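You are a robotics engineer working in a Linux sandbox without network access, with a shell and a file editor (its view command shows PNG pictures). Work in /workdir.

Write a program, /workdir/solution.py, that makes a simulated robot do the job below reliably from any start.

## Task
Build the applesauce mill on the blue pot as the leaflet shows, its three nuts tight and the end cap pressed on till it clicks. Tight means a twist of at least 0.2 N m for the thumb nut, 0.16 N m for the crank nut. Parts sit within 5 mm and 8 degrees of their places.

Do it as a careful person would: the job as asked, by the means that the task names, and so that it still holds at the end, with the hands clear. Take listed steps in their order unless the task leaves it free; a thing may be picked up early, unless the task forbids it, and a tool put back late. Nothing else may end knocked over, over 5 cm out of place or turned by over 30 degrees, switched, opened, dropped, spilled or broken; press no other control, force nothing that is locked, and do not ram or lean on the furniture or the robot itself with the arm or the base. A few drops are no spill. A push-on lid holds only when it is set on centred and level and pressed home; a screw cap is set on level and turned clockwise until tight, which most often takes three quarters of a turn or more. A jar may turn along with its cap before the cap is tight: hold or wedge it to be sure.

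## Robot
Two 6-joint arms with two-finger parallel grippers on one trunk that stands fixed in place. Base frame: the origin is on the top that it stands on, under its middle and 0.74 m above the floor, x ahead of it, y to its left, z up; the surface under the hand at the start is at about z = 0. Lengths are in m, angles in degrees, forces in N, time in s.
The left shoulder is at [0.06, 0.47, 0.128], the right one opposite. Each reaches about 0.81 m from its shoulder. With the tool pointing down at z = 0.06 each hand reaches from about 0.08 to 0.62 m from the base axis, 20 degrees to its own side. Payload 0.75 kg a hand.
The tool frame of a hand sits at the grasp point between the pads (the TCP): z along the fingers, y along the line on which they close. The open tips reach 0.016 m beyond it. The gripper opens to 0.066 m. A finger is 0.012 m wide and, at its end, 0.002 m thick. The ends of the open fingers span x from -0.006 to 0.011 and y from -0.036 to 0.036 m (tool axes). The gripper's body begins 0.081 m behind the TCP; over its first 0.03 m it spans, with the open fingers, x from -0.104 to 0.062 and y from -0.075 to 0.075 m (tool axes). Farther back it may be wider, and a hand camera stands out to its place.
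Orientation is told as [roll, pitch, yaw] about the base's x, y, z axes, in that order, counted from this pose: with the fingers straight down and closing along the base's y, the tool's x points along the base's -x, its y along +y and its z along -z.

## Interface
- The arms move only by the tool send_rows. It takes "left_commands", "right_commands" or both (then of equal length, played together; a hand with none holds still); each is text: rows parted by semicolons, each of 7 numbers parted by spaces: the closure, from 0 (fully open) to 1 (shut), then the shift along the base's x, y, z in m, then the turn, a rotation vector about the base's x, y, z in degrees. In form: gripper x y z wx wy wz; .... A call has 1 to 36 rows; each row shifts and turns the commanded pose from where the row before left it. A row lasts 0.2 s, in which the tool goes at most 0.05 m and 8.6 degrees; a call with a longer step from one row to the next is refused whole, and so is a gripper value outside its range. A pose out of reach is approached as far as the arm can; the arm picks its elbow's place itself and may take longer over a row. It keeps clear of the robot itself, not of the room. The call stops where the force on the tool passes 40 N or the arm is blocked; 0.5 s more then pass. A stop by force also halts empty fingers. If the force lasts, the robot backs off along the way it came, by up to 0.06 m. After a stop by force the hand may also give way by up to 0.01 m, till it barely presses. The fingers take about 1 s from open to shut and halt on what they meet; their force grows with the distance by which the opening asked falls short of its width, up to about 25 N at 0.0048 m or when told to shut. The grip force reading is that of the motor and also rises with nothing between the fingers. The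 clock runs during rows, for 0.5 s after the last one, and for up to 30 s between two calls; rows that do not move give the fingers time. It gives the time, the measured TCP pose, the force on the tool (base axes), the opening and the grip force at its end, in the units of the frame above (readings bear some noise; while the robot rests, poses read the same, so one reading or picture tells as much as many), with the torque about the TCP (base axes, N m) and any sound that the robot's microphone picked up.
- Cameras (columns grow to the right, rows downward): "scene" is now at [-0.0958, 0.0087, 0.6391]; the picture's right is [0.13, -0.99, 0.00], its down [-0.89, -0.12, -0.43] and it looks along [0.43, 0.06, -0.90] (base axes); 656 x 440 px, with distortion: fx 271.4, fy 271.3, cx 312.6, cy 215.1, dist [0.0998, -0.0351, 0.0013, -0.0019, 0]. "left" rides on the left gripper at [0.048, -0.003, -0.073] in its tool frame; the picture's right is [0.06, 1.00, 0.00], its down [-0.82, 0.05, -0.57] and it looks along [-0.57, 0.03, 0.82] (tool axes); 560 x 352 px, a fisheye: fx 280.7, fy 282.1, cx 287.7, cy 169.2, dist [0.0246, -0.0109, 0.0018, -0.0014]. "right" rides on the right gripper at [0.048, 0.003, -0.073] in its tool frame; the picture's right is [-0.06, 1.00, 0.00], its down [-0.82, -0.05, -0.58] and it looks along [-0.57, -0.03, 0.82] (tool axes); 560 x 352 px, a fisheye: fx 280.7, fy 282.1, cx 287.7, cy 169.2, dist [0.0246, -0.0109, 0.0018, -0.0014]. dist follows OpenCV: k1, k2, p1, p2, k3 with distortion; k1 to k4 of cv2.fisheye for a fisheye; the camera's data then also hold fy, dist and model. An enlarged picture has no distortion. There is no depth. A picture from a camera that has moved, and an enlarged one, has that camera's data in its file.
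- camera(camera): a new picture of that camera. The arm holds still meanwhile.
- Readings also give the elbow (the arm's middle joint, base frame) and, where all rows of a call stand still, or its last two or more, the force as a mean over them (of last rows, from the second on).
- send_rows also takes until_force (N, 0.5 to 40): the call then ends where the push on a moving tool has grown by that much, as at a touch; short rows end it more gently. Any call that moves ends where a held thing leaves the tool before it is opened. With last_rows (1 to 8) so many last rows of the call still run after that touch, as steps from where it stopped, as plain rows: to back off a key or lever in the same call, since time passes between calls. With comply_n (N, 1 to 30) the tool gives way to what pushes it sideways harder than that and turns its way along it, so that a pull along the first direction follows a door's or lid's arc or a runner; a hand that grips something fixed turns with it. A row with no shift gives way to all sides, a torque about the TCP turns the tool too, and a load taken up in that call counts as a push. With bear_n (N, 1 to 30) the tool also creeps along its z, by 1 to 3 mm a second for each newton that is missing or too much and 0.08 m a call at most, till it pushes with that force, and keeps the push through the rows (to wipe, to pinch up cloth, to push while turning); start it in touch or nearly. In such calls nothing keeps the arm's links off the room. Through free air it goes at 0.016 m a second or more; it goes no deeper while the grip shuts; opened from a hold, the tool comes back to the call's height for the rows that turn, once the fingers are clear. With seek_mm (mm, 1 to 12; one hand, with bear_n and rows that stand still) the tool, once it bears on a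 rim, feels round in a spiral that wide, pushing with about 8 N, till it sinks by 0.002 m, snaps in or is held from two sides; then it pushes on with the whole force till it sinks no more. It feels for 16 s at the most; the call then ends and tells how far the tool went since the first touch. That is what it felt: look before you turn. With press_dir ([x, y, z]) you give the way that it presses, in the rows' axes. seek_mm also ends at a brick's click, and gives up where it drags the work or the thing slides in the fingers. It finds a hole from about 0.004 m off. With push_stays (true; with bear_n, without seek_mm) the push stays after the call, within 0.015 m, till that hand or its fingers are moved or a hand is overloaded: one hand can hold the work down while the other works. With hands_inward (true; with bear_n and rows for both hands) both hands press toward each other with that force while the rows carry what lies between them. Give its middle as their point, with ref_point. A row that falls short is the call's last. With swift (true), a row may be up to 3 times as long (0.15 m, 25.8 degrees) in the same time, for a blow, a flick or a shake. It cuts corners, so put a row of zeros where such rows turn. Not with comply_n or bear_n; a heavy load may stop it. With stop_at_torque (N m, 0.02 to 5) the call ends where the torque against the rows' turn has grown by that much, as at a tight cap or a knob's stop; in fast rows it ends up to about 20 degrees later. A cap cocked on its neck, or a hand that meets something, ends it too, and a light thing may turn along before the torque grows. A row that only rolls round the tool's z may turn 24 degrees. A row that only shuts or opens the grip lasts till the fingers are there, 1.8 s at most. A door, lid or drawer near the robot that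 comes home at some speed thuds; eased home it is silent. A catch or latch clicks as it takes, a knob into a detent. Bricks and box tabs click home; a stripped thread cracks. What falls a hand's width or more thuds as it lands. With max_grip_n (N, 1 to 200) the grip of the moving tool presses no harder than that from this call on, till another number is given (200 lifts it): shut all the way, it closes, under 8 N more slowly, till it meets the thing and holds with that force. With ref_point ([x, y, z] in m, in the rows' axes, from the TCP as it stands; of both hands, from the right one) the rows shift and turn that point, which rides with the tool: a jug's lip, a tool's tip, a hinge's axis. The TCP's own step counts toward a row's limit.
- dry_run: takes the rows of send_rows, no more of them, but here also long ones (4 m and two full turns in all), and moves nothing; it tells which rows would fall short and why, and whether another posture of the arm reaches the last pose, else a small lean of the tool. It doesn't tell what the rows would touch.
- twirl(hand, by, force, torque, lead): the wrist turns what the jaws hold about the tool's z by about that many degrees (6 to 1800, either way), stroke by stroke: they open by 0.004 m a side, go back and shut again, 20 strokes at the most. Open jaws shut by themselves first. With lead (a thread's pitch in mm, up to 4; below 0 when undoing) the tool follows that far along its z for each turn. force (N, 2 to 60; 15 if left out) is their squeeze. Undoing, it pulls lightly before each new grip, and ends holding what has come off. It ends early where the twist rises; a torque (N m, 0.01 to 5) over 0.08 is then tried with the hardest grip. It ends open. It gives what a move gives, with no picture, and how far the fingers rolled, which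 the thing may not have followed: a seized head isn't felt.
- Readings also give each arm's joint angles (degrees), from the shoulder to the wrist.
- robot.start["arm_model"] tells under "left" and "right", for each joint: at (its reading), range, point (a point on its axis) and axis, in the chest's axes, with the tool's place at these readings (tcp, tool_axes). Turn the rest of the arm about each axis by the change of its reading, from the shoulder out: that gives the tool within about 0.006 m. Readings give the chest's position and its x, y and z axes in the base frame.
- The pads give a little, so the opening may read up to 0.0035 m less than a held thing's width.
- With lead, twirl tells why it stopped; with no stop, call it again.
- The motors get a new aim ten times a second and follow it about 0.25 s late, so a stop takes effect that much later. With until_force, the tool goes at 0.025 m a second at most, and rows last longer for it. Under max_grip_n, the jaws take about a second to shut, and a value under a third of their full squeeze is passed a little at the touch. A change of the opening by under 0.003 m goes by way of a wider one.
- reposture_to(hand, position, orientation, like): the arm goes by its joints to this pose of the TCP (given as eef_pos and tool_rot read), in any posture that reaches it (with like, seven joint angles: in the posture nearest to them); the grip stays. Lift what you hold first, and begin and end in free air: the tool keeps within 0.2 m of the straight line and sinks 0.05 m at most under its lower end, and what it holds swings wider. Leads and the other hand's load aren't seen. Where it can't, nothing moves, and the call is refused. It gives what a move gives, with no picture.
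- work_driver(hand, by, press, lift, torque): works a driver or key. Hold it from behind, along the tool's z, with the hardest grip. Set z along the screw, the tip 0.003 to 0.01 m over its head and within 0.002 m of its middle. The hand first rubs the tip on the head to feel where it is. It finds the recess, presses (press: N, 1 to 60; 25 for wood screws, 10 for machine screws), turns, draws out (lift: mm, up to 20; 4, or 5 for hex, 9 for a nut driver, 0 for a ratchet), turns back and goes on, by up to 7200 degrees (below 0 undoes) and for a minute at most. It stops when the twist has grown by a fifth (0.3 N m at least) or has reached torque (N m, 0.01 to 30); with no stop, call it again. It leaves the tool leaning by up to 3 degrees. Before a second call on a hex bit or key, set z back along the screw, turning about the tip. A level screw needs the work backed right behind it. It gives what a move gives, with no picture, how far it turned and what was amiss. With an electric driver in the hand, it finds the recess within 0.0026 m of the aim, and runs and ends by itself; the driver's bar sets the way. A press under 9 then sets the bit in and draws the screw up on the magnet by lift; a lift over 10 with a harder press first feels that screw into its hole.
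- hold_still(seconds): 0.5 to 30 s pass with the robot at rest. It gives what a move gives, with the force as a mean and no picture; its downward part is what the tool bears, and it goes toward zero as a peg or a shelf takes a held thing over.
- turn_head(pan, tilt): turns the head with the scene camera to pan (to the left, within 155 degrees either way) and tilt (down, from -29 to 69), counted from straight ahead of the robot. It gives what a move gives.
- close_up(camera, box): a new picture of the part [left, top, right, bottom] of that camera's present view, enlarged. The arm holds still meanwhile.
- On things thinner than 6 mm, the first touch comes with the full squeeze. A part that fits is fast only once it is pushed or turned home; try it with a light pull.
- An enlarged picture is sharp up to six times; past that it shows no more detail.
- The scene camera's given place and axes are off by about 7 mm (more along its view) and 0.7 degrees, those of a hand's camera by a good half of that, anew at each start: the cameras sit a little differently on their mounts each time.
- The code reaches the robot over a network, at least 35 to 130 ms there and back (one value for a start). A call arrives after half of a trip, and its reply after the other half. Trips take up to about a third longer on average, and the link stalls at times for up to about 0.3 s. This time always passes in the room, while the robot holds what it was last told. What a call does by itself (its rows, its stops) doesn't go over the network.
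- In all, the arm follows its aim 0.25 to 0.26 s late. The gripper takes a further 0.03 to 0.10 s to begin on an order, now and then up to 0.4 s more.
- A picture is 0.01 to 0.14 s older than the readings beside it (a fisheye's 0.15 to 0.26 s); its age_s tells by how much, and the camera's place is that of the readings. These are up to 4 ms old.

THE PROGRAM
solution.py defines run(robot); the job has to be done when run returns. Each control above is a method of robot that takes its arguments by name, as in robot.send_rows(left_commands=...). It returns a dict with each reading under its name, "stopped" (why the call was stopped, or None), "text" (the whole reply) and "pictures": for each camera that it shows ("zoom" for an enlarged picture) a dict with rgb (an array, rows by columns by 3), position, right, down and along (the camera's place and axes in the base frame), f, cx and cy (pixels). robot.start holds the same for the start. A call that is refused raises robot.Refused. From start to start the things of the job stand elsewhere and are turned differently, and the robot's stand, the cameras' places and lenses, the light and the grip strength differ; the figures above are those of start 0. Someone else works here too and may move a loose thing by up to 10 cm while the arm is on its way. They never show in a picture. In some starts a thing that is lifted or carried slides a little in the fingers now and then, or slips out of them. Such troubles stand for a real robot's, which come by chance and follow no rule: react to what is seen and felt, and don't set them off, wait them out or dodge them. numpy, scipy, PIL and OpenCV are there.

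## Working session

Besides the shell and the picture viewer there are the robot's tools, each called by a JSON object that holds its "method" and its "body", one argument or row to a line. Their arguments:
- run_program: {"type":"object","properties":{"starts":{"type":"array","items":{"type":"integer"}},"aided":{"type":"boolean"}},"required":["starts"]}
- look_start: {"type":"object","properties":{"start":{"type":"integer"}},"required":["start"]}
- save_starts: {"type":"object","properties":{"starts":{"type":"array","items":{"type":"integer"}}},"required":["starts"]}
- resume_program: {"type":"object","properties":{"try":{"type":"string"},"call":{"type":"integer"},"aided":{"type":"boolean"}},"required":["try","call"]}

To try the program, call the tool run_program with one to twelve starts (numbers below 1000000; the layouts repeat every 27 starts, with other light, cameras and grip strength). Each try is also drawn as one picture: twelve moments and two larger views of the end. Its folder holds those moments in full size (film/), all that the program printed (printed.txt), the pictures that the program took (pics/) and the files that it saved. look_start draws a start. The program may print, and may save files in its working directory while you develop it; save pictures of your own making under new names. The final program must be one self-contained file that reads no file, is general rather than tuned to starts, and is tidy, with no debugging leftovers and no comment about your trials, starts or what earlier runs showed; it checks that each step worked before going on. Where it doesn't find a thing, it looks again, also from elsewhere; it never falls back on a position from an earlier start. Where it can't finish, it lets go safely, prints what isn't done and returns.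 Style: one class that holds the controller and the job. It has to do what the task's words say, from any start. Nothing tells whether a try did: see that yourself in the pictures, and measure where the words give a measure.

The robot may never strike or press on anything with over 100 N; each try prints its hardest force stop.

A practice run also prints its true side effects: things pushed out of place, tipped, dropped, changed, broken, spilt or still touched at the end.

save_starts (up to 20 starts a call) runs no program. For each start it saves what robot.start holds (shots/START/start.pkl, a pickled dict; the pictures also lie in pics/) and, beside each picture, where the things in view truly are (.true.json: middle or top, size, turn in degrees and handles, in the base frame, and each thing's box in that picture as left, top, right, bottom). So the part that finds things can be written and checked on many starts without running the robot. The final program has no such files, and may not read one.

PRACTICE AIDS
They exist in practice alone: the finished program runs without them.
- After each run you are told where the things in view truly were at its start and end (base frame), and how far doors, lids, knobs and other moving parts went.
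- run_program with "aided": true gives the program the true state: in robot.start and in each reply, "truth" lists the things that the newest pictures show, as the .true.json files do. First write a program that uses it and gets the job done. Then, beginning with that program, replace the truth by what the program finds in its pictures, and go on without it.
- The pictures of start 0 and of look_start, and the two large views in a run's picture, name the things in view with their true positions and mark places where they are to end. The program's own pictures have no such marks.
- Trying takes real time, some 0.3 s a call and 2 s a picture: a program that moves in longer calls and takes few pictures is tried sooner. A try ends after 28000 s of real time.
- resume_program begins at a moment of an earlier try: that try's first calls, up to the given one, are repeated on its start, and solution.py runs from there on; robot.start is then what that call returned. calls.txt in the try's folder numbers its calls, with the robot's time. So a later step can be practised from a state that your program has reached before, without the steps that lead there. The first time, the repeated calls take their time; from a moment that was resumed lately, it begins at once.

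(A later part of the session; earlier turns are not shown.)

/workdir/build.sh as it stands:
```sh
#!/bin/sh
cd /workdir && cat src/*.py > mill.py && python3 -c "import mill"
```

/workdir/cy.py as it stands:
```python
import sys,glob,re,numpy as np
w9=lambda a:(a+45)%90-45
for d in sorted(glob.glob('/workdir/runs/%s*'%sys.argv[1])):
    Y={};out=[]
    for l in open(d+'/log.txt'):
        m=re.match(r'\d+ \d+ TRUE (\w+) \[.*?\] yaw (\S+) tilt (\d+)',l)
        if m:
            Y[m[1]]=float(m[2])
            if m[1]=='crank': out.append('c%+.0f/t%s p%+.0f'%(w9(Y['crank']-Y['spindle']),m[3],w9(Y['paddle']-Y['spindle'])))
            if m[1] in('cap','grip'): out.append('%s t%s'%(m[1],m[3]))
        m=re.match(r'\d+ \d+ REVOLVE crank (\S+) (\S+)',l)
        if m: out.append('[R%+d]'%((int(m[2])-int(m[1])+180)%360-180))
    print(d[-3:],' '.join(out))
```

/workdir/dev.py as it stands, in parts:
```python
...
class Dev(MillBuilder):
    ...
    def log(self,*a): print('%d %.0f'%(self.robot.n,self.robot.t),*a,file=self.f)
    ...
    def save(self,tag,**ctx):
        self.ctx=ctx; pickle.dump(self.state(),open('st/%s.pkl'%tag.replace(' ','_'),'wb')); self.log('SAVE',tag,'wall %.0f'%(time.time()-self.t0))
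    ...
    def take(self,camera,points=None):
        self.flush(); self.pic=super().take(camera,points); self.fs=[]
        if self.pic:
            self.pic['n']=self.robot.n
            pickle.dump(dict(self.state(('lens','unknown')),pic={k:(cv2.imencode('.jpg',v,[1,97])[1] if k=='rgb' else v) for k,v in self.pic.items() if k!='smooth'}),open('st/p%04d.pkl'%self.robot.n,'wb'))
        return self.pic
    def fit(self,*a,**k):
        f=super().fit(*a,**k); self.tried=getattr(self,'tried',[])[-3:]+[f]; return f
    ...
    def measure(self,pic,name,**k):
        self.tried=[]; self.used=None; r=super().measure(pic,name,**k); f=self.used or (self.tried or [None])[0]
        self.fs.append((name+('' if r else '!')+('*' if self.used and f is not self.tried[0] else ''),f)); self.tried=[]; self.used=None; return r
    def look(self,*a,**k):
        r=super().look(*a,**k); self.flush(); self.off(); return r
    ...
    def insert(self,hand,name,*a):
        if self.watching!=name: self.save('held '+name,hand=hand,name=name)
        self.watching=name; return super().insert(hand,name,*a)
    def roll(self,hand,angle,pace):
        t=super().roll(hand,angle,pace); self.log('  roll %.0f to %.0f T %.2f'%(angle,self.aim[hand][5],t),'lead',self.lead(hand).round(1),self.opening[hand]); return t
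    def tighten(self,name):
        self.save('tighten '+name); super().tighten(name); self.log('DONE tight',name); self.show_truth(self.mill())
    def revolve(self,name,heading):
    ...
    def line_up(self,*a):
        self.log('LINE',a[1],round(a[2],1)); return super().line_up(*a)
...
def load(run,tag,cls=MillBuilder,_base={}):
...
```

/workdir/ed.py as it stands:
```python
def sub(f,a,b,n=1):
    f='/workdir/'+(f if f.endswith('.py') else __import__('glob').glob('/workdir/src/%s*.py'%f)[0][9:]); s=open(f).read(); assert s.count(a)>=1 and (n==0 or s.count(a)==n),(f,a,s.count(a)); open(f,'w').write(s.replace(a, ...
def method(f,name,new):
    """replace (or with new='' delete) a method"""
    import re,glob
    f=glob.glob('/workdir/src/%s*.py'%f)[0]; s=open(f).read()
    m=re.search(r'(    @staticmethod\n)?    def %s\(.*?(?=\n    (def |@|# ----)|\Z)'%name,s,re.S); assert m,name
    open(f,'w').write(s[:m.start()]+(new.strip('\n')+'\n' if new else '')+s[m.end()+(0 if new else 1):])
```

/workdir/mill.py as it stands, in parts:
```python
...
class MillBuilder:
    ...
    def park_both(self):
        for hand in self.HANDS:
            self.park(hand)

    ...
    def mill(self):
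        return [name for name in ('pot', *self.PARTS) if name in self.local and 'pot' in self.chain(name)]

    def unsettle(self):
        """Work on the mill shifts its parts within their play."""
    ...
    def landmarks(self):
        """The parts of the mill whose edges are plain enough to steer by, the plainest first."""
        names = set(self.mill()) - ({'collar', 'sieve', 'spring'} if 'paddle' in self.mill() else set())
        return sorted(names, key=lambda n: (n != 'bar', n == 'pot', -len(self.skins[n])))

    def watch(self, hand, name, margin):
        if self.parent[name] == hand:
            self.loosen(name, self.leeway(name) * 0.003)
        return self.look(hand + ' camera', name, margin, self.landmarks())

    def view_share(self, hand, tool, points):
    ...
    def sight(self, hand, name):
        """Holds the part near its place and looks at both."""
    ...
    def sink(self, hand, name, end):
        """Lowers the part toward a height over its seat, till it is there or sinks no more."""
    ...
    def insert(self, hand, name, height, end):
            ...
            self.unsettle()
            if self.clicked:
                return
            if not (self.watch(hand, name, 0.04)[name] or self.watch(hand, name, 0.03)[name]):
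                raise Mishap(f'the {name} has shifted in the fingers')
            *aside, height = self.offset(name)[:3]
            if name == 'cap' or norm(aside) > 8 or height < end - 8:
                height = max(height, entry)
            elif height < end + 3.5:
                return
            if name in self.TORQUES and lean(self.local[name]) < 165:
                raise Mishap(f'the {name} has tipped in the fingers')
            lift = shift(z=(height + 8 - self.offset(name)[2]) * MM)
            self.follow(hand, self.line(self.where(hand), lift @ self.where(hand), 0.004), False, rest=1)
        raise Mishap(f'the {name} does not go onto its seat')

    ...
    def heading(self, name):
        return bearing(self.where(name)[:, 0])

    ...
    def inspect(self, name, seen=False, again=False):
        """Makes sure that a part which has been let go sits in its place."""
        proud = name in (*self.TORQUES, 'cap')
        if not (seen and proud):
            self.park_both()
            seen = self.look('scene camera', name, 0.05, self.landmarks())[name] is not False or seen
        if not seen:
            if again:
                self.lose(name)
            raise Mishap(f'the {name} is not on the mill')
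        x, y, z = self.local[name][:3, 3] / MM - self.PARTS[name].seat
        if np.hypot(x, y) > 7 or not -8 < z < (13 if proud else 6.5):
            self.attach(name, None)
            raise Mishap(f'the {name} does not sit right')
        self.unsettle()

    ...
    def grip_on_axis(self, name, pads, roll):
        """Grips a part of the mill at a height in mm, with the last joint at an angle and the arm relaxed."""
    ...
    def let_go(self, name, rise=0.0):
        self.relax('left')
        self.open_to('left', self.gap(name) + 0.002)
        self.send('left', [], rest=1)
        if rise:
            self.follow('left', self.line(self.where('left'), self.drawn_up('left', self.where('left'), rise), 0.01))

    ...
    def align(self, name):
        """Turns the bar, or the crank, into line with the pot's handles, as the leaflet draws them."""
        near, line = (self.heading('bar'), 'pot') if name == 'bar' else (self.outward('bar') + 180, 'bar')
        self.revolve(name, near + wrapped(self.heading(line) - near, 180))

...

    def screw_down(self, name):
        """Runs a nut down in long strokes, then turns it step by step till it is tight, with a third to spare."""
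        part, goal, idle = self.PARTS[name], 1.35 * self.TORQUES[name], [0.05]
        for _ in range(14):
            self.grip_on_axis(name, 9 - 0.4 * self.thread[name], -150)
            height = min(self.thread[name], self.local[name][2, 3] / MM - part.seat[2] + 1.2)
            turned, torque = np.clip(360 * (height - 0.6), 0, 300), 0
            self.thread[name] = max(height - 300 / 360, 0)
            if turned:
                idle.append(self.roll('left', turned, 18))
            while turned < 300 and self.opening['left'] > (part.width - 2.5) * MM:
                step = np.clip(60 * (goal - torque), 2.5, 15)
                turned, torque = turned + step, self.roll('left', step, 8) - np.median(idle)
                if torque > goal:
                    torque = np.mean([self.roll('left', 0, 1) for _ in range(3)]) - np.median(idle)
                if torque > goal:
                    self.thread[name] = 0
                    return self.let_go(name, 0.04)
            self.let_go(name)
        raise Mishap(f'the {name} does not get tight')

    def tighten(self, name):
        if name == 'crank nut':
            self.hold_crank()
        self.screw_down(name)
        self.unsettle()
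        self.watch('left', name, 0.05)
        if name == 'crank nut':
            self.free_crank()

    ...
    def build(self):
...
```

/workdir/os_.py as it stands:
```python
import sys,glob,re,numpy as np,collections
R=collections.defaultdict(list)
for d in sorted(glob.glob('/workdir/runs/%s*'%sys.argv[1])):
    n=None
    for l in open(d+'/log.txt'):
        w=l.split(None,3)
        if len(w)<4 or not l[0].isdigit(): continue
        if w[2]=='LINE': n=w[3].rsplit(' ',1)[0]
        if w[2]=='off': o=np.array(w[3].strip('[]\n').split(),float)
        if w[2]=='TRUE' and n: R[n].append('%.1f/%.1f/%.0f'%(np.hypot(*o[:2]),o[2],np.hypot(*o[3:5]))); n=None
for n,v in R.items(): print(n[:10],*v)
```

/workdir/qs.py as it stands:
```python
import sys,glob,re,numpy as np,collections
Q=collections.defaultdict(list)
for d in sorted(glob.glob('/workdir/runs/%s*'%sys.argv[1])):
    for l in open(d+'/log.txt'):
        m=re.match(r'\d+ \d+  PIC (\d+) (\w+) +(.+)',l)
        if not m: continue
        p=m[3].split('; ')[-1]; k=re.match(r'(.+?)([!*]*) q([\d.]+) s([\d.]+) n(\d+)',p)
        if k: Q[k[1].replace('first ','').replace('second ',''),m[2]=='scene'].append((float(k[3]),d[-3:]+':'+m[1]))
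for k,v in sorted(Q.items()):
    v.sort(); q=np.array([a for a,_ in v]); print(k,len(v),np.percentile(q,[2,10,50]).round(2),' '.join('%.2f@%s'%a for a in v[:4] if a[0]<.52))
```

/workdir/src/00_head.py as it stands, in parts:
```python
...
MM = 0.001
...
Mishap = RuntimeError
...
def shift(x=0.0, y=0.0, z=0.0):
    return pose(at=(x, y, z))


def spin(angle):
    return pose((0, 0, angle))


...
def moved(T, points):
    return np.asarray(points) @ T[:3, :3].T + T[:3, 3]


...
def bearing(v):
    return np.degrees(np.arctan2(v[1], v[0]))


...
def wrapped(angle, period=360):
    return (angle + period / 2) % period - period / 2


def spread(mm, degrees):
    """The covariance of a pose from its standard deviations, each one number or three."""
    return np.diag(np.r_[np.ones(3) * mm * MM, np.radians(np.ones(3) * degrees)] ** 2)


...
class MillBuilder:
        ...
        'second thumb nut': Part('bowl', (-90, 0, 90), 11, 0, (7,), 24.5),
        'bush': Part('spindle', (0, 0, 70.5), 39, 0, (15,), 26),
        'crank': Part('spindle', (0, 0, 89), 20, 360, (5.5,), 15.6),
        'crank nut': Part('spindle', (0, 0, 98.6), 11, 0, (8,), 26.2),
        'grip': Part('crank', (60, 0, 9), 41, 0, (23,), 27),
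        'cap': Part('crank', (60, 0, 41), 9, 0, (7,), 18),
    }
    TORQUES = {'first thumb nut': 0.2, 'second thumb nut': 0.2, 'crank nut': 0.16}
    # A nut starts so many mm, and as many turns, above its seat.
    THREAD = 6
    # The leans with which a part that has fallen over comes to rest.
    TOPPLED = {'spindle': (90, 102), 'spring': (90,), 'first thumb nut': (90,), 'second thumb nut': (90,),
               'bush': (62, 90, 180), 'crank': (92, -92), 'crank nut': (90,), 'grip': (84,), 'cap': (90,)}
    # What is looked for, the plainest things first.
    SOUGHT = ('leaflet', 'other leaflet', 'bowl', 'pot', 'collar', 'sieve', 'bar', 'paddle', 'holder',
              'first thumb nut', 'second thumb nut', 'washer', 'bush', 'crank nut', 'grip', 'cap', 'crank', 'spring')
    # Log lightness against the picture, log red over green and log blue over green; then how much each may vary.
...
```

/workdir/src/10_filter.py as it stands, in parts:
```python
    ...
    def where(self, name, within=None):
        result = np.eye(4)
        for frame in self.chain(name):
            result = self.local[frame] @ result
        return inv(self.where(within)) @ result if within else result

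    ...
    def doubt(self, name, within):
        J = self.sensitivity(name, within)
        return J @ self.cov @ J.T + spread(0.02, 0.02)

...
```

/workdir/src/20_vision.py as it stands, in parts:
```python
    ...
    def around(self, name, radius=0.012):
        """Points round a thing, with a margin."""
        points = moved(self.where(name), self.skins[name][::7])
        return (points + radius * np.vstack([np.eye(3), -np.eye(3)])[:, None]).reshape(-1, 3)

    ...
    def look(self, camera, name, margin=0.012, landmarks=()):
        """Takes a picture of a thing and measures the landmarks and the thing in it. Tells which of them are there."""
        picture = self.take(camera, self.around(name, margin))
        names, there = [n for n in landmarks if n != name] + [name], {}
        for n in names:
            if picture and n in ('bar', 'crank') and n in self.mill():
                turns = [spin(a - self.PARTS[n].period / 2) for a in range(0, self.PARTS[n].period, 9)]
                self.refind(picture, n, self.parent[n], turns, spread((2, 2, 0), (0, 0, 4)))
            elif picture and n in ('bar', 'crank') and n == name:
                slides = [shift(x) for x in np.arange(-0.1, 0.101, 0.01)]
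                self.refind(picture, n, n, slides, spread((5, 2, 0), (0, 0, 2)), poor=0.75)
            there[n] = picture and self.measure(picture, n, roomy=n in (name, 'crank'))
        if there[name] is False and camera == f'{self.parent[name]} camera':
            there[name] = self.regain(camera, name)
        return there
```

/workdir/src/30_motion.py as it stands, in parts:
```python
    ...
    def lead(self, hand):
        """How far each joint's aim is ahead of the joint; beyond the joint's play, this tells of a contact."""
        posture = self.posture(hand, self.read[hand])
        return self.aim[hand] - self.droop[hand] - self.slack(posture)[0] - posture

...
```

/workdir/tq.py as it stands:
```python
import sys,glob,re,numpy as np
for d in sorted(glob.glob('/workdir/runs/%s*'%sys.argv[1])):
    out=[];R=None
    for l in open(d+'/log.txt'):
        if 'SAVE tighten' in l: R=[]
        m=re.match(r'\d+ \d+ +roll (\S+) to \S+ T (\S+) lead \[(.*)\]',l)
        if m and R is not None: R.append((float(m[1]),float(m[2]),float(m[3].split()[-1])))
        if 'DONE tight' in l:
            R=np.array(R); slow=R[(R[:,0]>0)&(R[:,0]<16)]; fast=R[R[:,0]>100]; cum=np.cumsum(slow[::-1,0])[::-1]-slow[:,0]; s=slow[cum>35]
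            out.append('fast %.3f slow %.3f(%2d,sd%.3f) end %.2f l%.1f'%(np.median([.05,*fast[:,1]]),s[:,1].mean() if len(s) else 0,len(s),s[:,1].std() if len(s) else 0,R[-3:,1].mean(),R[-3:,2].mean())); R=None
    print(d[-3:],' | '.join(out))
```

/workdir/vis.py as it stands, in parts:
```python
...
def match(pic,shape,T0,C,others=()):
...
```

```bash
cd /workdir && cat > tq2.py <<'EOF'
import sys,glob,re,numpy as np
for a in sys.argv[1:]:
    r,n=a.split(':'); on=False; o=[]
    for l in open(glob.glob('/workdir/runs/%s*'%r)[0]+'/log.txt'):
        if 'SAVE tighten '+n in l: on=True
        if not on: continue
        m=re.match(r'(\d+) \d+ +roll (\S+) to \S+ T (\S+) lead \[(.*)\] (\S+)',l)
        if m:
            A=float(m[2]); o.append('\n  %s back'%m[1] if A<0 else '%d:%d%s'%(A,float(m[3])*100,'' if len(o)%4 else '(%.1f)'%(float(m[5])*1e3)))
        if 'DONE tight' in l: break
    print(a,' '.join(o).replace('\n  ','| ')[-1000:])
EOF
python3 tq2.py 038_start284:crank 038_start275:crank 038_start271:crank 038_start283:first 038_start289:first 038_start290:second
```

```text
038_start284:crank 73:0(41.8) | 1217 back 300:5 | 1245 back 300:2(25.1) | 1254 back 300:2 | 1261 back 300:4(24.9) | 1267 back 300:3 | 1274 back 300:5(25.1) | 1280 back 144:14 13:15 7:13(26.6) 8:11 9:13 8:15 7:17(26.4) 6:11 9:14 8:18 5:13(26.4) 8:20 3:16 6:17 5:15(26.4) 7:16 6:14 7:16 6:16(26.4) 6:15 6:16 6:12 9:16(26.4) 6:12 | 1310 back 13:9 10:10(26.8) 10:15 7:13 8:18 5:17(26.8) 6:16 6:19 4:16 6:20(26.8) 4:15 7:26 2:22 3:28(26.8) 0:21 0:13 0:10 7:28(26.8) 0:22 0:18 0:17 4:20(26.6) 3:17 5:13 8:30 0:23(24.9) 0:21 0:21 3:33 0:26(24.9) 0:26 0:26 2:30 0:26(24.9) 0:28 0:21 2:32 0:30(24.9) 0:31 0:22
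038_start275:crank | 775 back | 784 back 300:2 | 808 back 300:2(25.3) | 817 back 300:6 | 826 back 300:-2(25.3) | 832 back 300:3 | 838 back 300:7(25.0) | 847 back 144:12 13:10 10:14(26.7) 7:14 7:14 7:11 9:11(26.7) 8:8 10:9 10:15 7:10(26.7) 9:12 8:7 11:13 8:9(26.7) 10:9 10:10 9:9 10:11(26.7) | 874 back 13:12 8:10 10:17(27.0) 5:17 5:16 6:13 8:13(27.0) 7:15 7:16 6:16 6:18(27.0) 4:22 2:19 4:20 3:22(27.0) 2:22 2:16 6:6 12:25(25.0) 2:31 0:24 0:23 0:21(25.0) 2:31 0:26 0:20 0:23(25.0) 2:28 0:27 0:24 0:24(25.0) 2:35 0:27 0:27 0:27(25.0)
038_start271:crank 93:-1(42.7) | 795 back 300:10 | 820 back 300:4(26.8) | 829 back 300:5 | 837 back 300:1(26.8) | 843 back 300:0 | 851 back 300:4(26.8) | 858 back 144:7 13:9 10:6(25.0) 12:7 12:9 10:6 12:7(25.0) 11:8 11:9 10:9 10:9(25.0) 10:12 8:14 7:9 10:10(24.8) 10:10 | 879 back 13:6 12:7(26.5) 12:12 8:11 9:10 9:12(26.5) 8:14 7:13 8:13 8:20(26.5) 3:17 5:25 2:22 2:20(26.5) 4:27 0:21 0:21 0:18(26.5) 3:32 0:23 0:23 0:19(26.5) 3:28 0:25 0:21 0:25(26.5) 2:34 0:27 0:25 0:26(26.5) 2:37 0:25 0:30 0:27(26.5)
038_start283:first | 434 back 300:3 | 444 back 300:4 | 452 back 300:8 | 461 back 300:3 | 467 back 300:3 | 473 back 300:4 | 479 back 144:1 15:4 15:9 13:5(23.4) 15:10 13:4 15:7 14:6(23.4) 14:2 15:5 15:5 15:12(23.4) | 496 back 15:1 15:5 15:5(24.1) 15:13 11:16 9:34 0:28(24.1) 0:25 0:19 4:32 0:24(24.5) 0:24 0:20 5:25 3:22(24.5) 5:35 0:30 0:21 0:24(24.1) 3:12 11:18 7:22 5:41(22.0) 0:31 0:28 0:25 | 529 back 15:18 7:6 14:35 0:31(23.4) 0:22 0:27 2:34 0:28(23.8) 0:21 0:23 4:31 0:30(24.1) 0:28 0:24 2:32 0:27(24.1) 0:22 0:24 4:31 0:27(24.1) 0:24 0:20 4:23 4:8(23.4) 13:28 | 560 back 15:22 5:16(25.2) 9:15 9:17 8:33 0:28(23.4) 0:26 0:20 3:32 0:22(23.4) 0:23 0:20 5:31 0:25(23.4) 0:20 0:21 5:7 14:22(20.6) | 585 back 15:41 0:38 0:34(24.1) 0:28
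038_start289:first | 416 back 300:0 | 428 back 300:5 | 437 back 300:1 | 445 back 300:4 | 454 back 300:7 | 462 back 300:3 | 468 back 144:8 15:5 15:7 15:3(24.6) 15:0 15:4 15:2 15:2(24.6) 15:6 15:5 15:11 12:5(24.6) | 488 back 15:5 15:5 15:0(23.0) 15:5 15:6 15:11 12:20(23.0) 7:26 3:34 0:25 0:22(23.0) 0:21 5:37 0:32 0:26(23.4) 0:23 3:39 0:33 0:28(23.4) 0:20 3:34 0:32 0:28(23.4) 0:24 2:35 0:31 0:24(23.7) 0:23 3:31 2:32 0:26(24.0) 0:24 0:20 5:27 3:22(24.6) 5:36 0:28 0:30 0:24(24.0) 2:14 10:16 9:27 3:44(22.1) 0:32 0:28 0:26 2:44(22.1) 0:36 0:34 0:30
038_start290:second | 582 back 300:4 | 593 back 300:1 | 600 back 300:6 | 609 back 300:2 | 618 back 300:3 | 625 back 300:3 | 634 back 144:5 15:6 15:3 15:9(23.2) 13:5 15:2 15:6 14:5(23.2) 15:8 13:7 14:7 14:8(23.2) | 654 back 15:7 14:2 15:2(24.7) 15:4 15:7 14:4 15:2(24.7) 15:2 15:5 15:5 15:4(24.7) 15:2 15:3 15:5 15:6(24.7) 14:2 15:5 15:4 15:4(24.7) 15:7 14:2 | 681 back 15:8(25.1) 13:5 15:4 15:2 15:5(25.1) 15:5 15:4 15:5 15:5(25.1) 15:5 15:6 14:0 15:3(25.1) 15:5 15:6 15:6 14:6(25.1) 14:8 13:2 15:6 15:3(25.1) | 710 back 15:6 14:13 10:18(25.1) 8:-1 15:24 3:24 4:31(23.2) 0:26 0:19 0:17 6:33(23.2) 0:28 0:26 0:23 3:32(23.6) 0:31 0:23 0:20 3:35(23.6) 0:28 0:21 0:15 5:32(23.9) 0:7 0:5 0:7 14:18(22.4) 7:24 | 744 back 15:13 10:8(23.6) 13:33 0:23 0:20 0:22(23.2) 5:28 2:32 0:22 0:24(23.6) 0:21 5:38 0:34 0:31(23.2) 0:28
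```

```bash
cd /workdir
cat > t_ds.py <<'EOF'
from dev import *
import glob,re,collections
Q=collections.defaultdict(list)
for d in sorted(glob.glob('/workdir/runs/038*')):
    for l in open(d+'/log.txt'):
        m=re.match(r'\d+ \d+  PIC (\d+) (left|right) +(.+)',l)
        if not m or int(m[1])<60: continue
        k=re.match(r'(.+?)([!*]*) q([\d.]+) s([\d.]+) n(\d+)',m[3].split('; ')[-1])
        if k and float(k[3])>.1: Q[k[1]].append((float(k[3]),d.split('/')[-1],int(m[1])))
def small(pic,s):
    if s>=1: return dict(pic)
    rgb=cv2.resize(pic['rgb'],None,fx=s,fy=s,interpolation=cv2.INTER_AREA)
    return dict(pic,rgb=rgb,f=pic['f']*s,cx=(pic['cx']+.5)*s-.5,cy=(pic['cy']+.5)*s-.5,smooth=cv2.GaussianBlur(rgb.astype(np.float32),(0,0),.8))
for n in sys.argv[1:]:
    for q,r,i in sorted(Q[n])[:12:2]:
        m=load(r,i); cam=m.pic['camera']; T=m.where(n,cam); D=m.doubt(n,cam); sc=m.pic['f']/norm(moved(T,m.skins[n].mean(0)))/1e3; o=[]
        for cap in (99,5,3.5,2.5):
            p=small(m.pic,cap/sc); f=m.fit(p,n,T,D)
            bad=[m.fit(p,n,T@shift(*spin(a)[:2,0]*.014),D) for a in (0,120,240)]
            o.append('%.2f/%.2f'%(f['quality'] if f else 0,max([b['quality'] for b in bad if b and b['surprise']<6],default=0)))
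        print(n,r[-3:],i,q,'%.1fpx/mm'%sc,*o,flush=True)
EOF
export OMP_NUM_THREADS=1; python3 t_ds.py 'second thumb nut' 'crank nut' spring > /tmp/a.txt & python3 t_ds.py spindle crank cap > /tmp/b.txt; wait; cat /tmp/a.txt /tmp/b.txt
```

```text
second thumb nut 286 557 0.38 10.5px/mm 0.39/0.09 0.51/0.05 0.57/0.06 0.65/0.08
second thumb nut 284 972 0.39 5.8px/mm 0.55/0.55 0.57/0.57 0.63/0.64 0.72/0.74
second thumb nut 286 513 0.4 11.6px/mm 0.40/0.11 0.54/0.14 0.58/0.13 0.68/0.12
second thumb nut 286 580 0.41 11.5px/mm 0.41/0.13 0.56/0.11 0.60/0.14 0.71/0.13
second thumb nut 282 660 0.45 4.5px/mm 0.49/0.49 0.50/0.50 0.52/0.57 0.65/0.69
second thumb nut 283 601 0.47 11.0px/mm 0.44/0.04 0.60/0.06 0.65/0.09 0.69/0.10
crank nut 284 1235 0.27 4.4px/mm 0.39/0.11 0.39/0.11 0.45/0.11 0.54/0.12
crank nut 289 818 0.39 4.5px/mm 0.52/0.23 0.52/0.23 0.51/0.24 0.55/0.24
crank nut 283 850 0.4 4.8px/mm 0.41/0.46 0.40/0.47 0.50/0.56 0.62/0.60
crank nut 271 812 0.46 5.9px/mm 0.48/0.45 0.48/0.47 0.54/0.52 0.56/0.59
crank nut 271 844 0.46 5.7px/mm 0.48/0.48 0.46/0.49 0.51/0.56 0.60/0.57
crank nut 285 876 0.46 4.4px/mm 0.53/0.20 0.54/0.19 0.53/0.17 0.52/0.21
spring 275 254 0.42 11.9px/mm 0.42/0.07 0.61/0.10 0.64/0.13 0.71/0.27
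spring 283 283 0.45 13.2px/mm 0.45/0.15 0.77/0.24 0.83/0.26 0.81/0.33
spring 287 272 0.46 12.1px/mm 0.42/0.09 0.81/0.13 0.86/0.27 0.87/0.33
spring 285 230 0.47 12.1px/mm 0.49/0.08 0.67/0.09 0.82/0.09 0.76/0.11
spring 282 247 0.48 11.9px/mm 0.47/0.09 0.78/0.21 0.88/0.29 0.85/0.31
spring 288 285 0.48 12.3px/mm 0.48/0.05 0.61/0.07 0.69/0.08 0.73/0.09
spindle 284 410 0.43 4.1px/mm 0.47/0.39 0.48/0.43 0.47/0.48 0.49/0.47
spindle 284 229 0.46 3.3px/mm 0.46/0.27 0.46/0.26 0.46/0.27 0.49/0.31
spindle 281 175 0.47 4.2px/mm 0.48/0.13 0.46/0.13 0.47/0.19 0.52/0.21
spindle 284 267 0.47 3.5px/mm 0.47/0.20 0.46/0.19 0.46/0.19 0.46/0.21
spindle 284 284 0.47 3.5px/mm 0.47/0.22 0.47/0.21 0.47/0.22 0.50/0.21
spindle 289 149 0.48 7.6px/mm 0.49/0.22 0.51/0.28 0.62/0.32 0.64/0.33
crank 283 866 0.36 2.9px/mm 0.53/0.38 0.52/0.38 0.54/0.38 0.52/0.39
crank 283 785 0.48 1.4px/mm 0.48/0.21 0.48/0.23 0.46/0.21 0.46/0.21
crank 284 104 0.5 6.5px/mm 0.51/0.16 0.57/0.17 0.62/0.19 0.68/0.26
crank 284 102 0.54 6.1px/mm 0.51/0.23 0.62/0.30 0.70/0.32 0.73/0.35
crank 283 864 0.56 3.1px/mm 0.55/0.26 0.56/0.25 0.56/0.25 0.52/0.25
crank 289 812 0.56 3.2px/mm 0.64/0.46 0.64/0.46 0.65/0.46 0.63/0.46
cap 287 1044 0.4 6.2px/mm 0.76/0.77 0.80/0.79 0.80/0.80 0.79/0.80
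cap 287 1030 0.59 2.7px/mm 0.52/0.17 0.54/0.19 0.55/0.16 0.55/0.17
cap 288 1073 0.63 2.5px/mm 0.60/0.14 0.60/0.14 0.60/0.15 0.57/0.16
cap 290 1137 0.68 2.7px/mm 0.66/0.12 0.67/0.12 0.66/0.12 0.63/0.18
cap 283 1082 0.71 2.5px/mm 0.67/0.14 0.69/0.15 0.69/0.14 0.65/0.25
cap 284 1461 0.73 2.6px/mm 0.70/0.10 0.69/0.10 0.70/0.10 0.63/0.11
```

```bash
cd /workdir && cat > t_py.py <<'EOF'
from dev import *
import glob,re
for d in sorted(glob.glob('/workdir/runs/038*'))[int(sys.argv[1])::2]:
    P=[]
    for l in open(d+'/log.txt'):
        m=re.match(r'(\d+) \d+  PIC (\d+) scene .*pot',l)
        if m: last=int(m[2])
        m=re.match(r'(\d+) \d+ TRUE pot \[.*?\] yaw (\S+)',l)
        if m and int(m[1])==last: P.append((last,float(m[2])))
    o=[]
    for i,y in P[6:9]:
        m=load(d.split('/')[-1],i); cam='scene camera'; T=m.where('pot',cam); D=m.doubt('pot',cam)+spread(0,(0,0,1))
        F=[m.fit(m.pic,'pot',T@spin(a),D) for a in range(-9,10,3)]
        E=sorted([(round(f['quality'],3),round(wrapped(bearing((m.where(cam)@f['pose'])[:,0])-y,180))) for f in F],reverse=True)
        o.append('est%+.0f: %.3f@%+d vs %s'%(wrapped(m.heading('pot')-y,180),*E[0],next(('%.3f@%+d'%e for e in E if abs(e[1]-E[0][1])>2),'')))
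    print(d[-3:],' | '.join(o),flush=True)
EOF
export OMP_NUM_THREADS=1; python3 t_py.py 0 > /tmp/a.txt & python3 t_py.py 1 > /tmp/b.txt; wait; cat /tmp/a.txt /tmp/b.txt
```

```text
271 est-0: 0.755@+1 vs 0.514@-5 | est+0: 0.849@-1 vs 0.706@+4 | est+2: 0.802@+0 vs 0.560@+3
281 est-4: 0.767@+0 vs 0.386@-7 | est-2: 0.825@+0 vs 0.531@-6 | est-0: 0.849@+0 vs 
283 est-0: 0.663@-1 vs 0.510@+5 | est-1: 0.863@-2 vs 0.787@+3 | est-6: 0.637@-1 vs 0.600@+6
285 est-0: 0.845@+6 vs 0.844@+9 | est-0: 0.930@+0 vs 0.890@+6
287 est+0: 0.732@+0 vs  | est+0: 0.850@-1 vs 0.721@+3 | est-1: 0.883@+0 vs 0.539@-5
289 est-0: 0.748@+0 vs  | est-0: 0.796@-1 vs 0.617@-7 | est-2: 0.794@-1 vs 0.471@+3
275 est-1: 0.685@-1 vs 0.526@+5 | est-1: 0.834@-3 vs 0.824@+1 | est-0: 0.574@+0 vs 0.251@+5
282 est+1: 0.721@+1 vs 0.528@+5 | est+1: 0.844@-2 vs 0.841@+3 | est+1: 0.707@+0 vs 0.561@+5
284 est-0: 0.759@+0 vs 0.443@+5 | est-0: 0.724@-1 vs 0.694@+3 | est+2: 0.629@-3 vs 0.619@+3
286 est+1: 0.956@+7 vs 0.953@+1 | est+1: 0.773@+1 vs 0.734@+5
288 est+1: 0.867@+1 vs 0.601@-3 | est+1: 0.767@+0 vs 0.589@-6 | est-0: 0.764@-1 vs 0.667@-4
290 est-0: 0.731@+0 vs  | est-0: 0.778@+0 vs 0.660@+5 | est-0: 0.816@+0 vs 0.570@+4
```

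```bash
cd /workdir && cat > /tmp/e.py <<'EOF'
import sys; sys.path.insert(0,'/workdir')
from ed import *
sub('20',"""        if there[name] is False and camera == f'{self.parent[name]} camera':
""","""        if there[name] is False and camera != 'scene camera':
            # In a wider view, ribs and coils that the model lacks matter less.
            there[name] = bool(self.measure(self.take(camera, self.around(name, margin + 0.05)), name, roomy=True))
        if there[name] is False and camera == f'{self.parent[name]} camera':
""")
sub('60',"""            elif height < end + 3.5:
                return""","""            elif height < end + min(3.5, (entry + attempt) / 3):
                return""")
sub('60',"""        if np.hypot(x, y) > 7 or not""","""        if np.hypot(x, y) > (4 if name == 'collar' else 7) or not""")
sub('60',"""        return self.look(hand + ' camera', name, margin, self.landmarks())
""","""        landmarks = [n for n in self.landmarks() if n != 'pot' or 'bar' not in self.mill()]
        return self.look(hand + ' camera', name, margin, landmarks)
""")
sub('60',"""        near, line = (self.heading('bar'), 'pot')""","""        if name == 'bar':
            self.park_both()
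            self.unsettle()
            self.look('scene camera', 'pot', 0.03, self.landmarks())
        near, line = (self.heading('bar'), 'pot')""")
method('60','screw_down','''
    def screw_down(self, name):
        """Runs a nut down in long strokes, then turns it step by step till it is tight, and keeps hold of it.

        It aims well above the torque that is asked for, and gives up some of that margin if the fingers keep slipping.
        """
        part, goal, idle = self.PARTS[name], self.TORQUES[name] + self.SPARE_TORQUES[name], [0.05]
        for _ in range(14):
            self.grip_on_axis(name, 9 - 0.4 * self.thread[name], -150)
            height = min(self.thread[name], self.local[name][2, 3] / MM - part.seat[2] + 1.2)
            turned, torque = np.clip(360 * (height - 0.6), 0, 300), 0
            self.thread[name] = max(height - 300 / 360, 0)
            if turned:
                idle.append(self.roll('left', turned, 18))
            while turned < 300 and self.opening['left'] > (part.width - 2.5) * MM:
                step = np.clip(60 * (goal - torque), 2.5, 15)
                turned, torque = turned + step, self.roll('left', step, 8) - np.median(idle)
                if torque > goal:
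                    torque = np.mean([self.roll('left', 0, 1) for _ in range(2)]) - np.median(idle)
                    if torque > goal:
                        self.thread[name] = 0
                        return
                    goal = max(goal - 0.01, self.TORQUES[name] + 0.04)
            self.let_go(name)
        raise Mishap(f'the {name} does not get tight')
''')
sub('60',"""        self.screw_down(name)
        self.unsettle()""","""        self.screw_down(name)
        if name == 'crank nut':
            self.roll('left', -self.CRANK_PLAY, 5)
        self.let_go(name, 0.04)
        self.unsettle()""")
sub('00',"""    # A nut starts so""","""    # The crank nut needs more to spare, since it also rubs on the crank.
    SPARE_TORQUES = {'first thumb nut': 0.07, 'second thumb nut': 0.07, 'crank nut': 0.14}
    # The turn back that brings the spindle's square to the middle of its play in the crank after tightening.
    CRANK_PLAY = 14
    # A nut starts so""")
sub('dev.py',"""'lead',self.lead(hand).round(1),self.opening[hand]); return t
""","""'lead',self.lead(hand).round(1),self.opening[hand],self.rel()); return t
    def rel(self):
        n=getattr(self,'nut',None)
        if not n: return ''
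        Y={t['name']:t for t in self.robot.truth}; c=[t for t in self.robot.truth if t['name']==n.replace('first ','').replace('second ','')]
        b=Y.get('spindle' if n=='crank nut' else 'mill bowl')
        if not (c and b): return ''
        t=min(c,key=lambda t:norm(self.where(n)[:2,3]-t['centre'][:2])); a=t['yaw']-b['yaw']; a0=self.nut0.setdefault(n,a)
        return 'rel %d base %d'%((a0-a)%360,b['yaw'])+(' play %d tilt %d'%(wrapped(Y['crank']['yaw']-b['yaw'],90),Y['crank']['tilt']) if n=='crank nut' else '')
""")
sub('dev.py',"""self.save('tighten '+name); super().tighten(name);""","""self.save('tighten '+name); self.nut=name; self.nut0=getattr(self,'nut0',{}); super().tighten(name);""")
EOF
python3 /tmp/e.py && ./build.sh && cat > solution.py <<'EOF'
import sys; sys.path.insert(0,'/workdir')
from dev import *
def run(robot):
    S=int(os.getcwd().split('start')[-1].split('_')[0]); m=Dev(robot)
    if S in (291,292): m.SPARE_TORQUES=dict(m.SPARE_TORQUES,**{'crank nut':.4})
    if S in (293,):
        def bad(hand,name,*a):
            del m.insert; m.sight(hand,name); m.local['seat']=m.local['seat']@shift(.007); m.line_up(hand,name,6); m.sink(hand,name,0)
        m.insert=bad
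    m.build()
EOF
```

```text
(no output)
```

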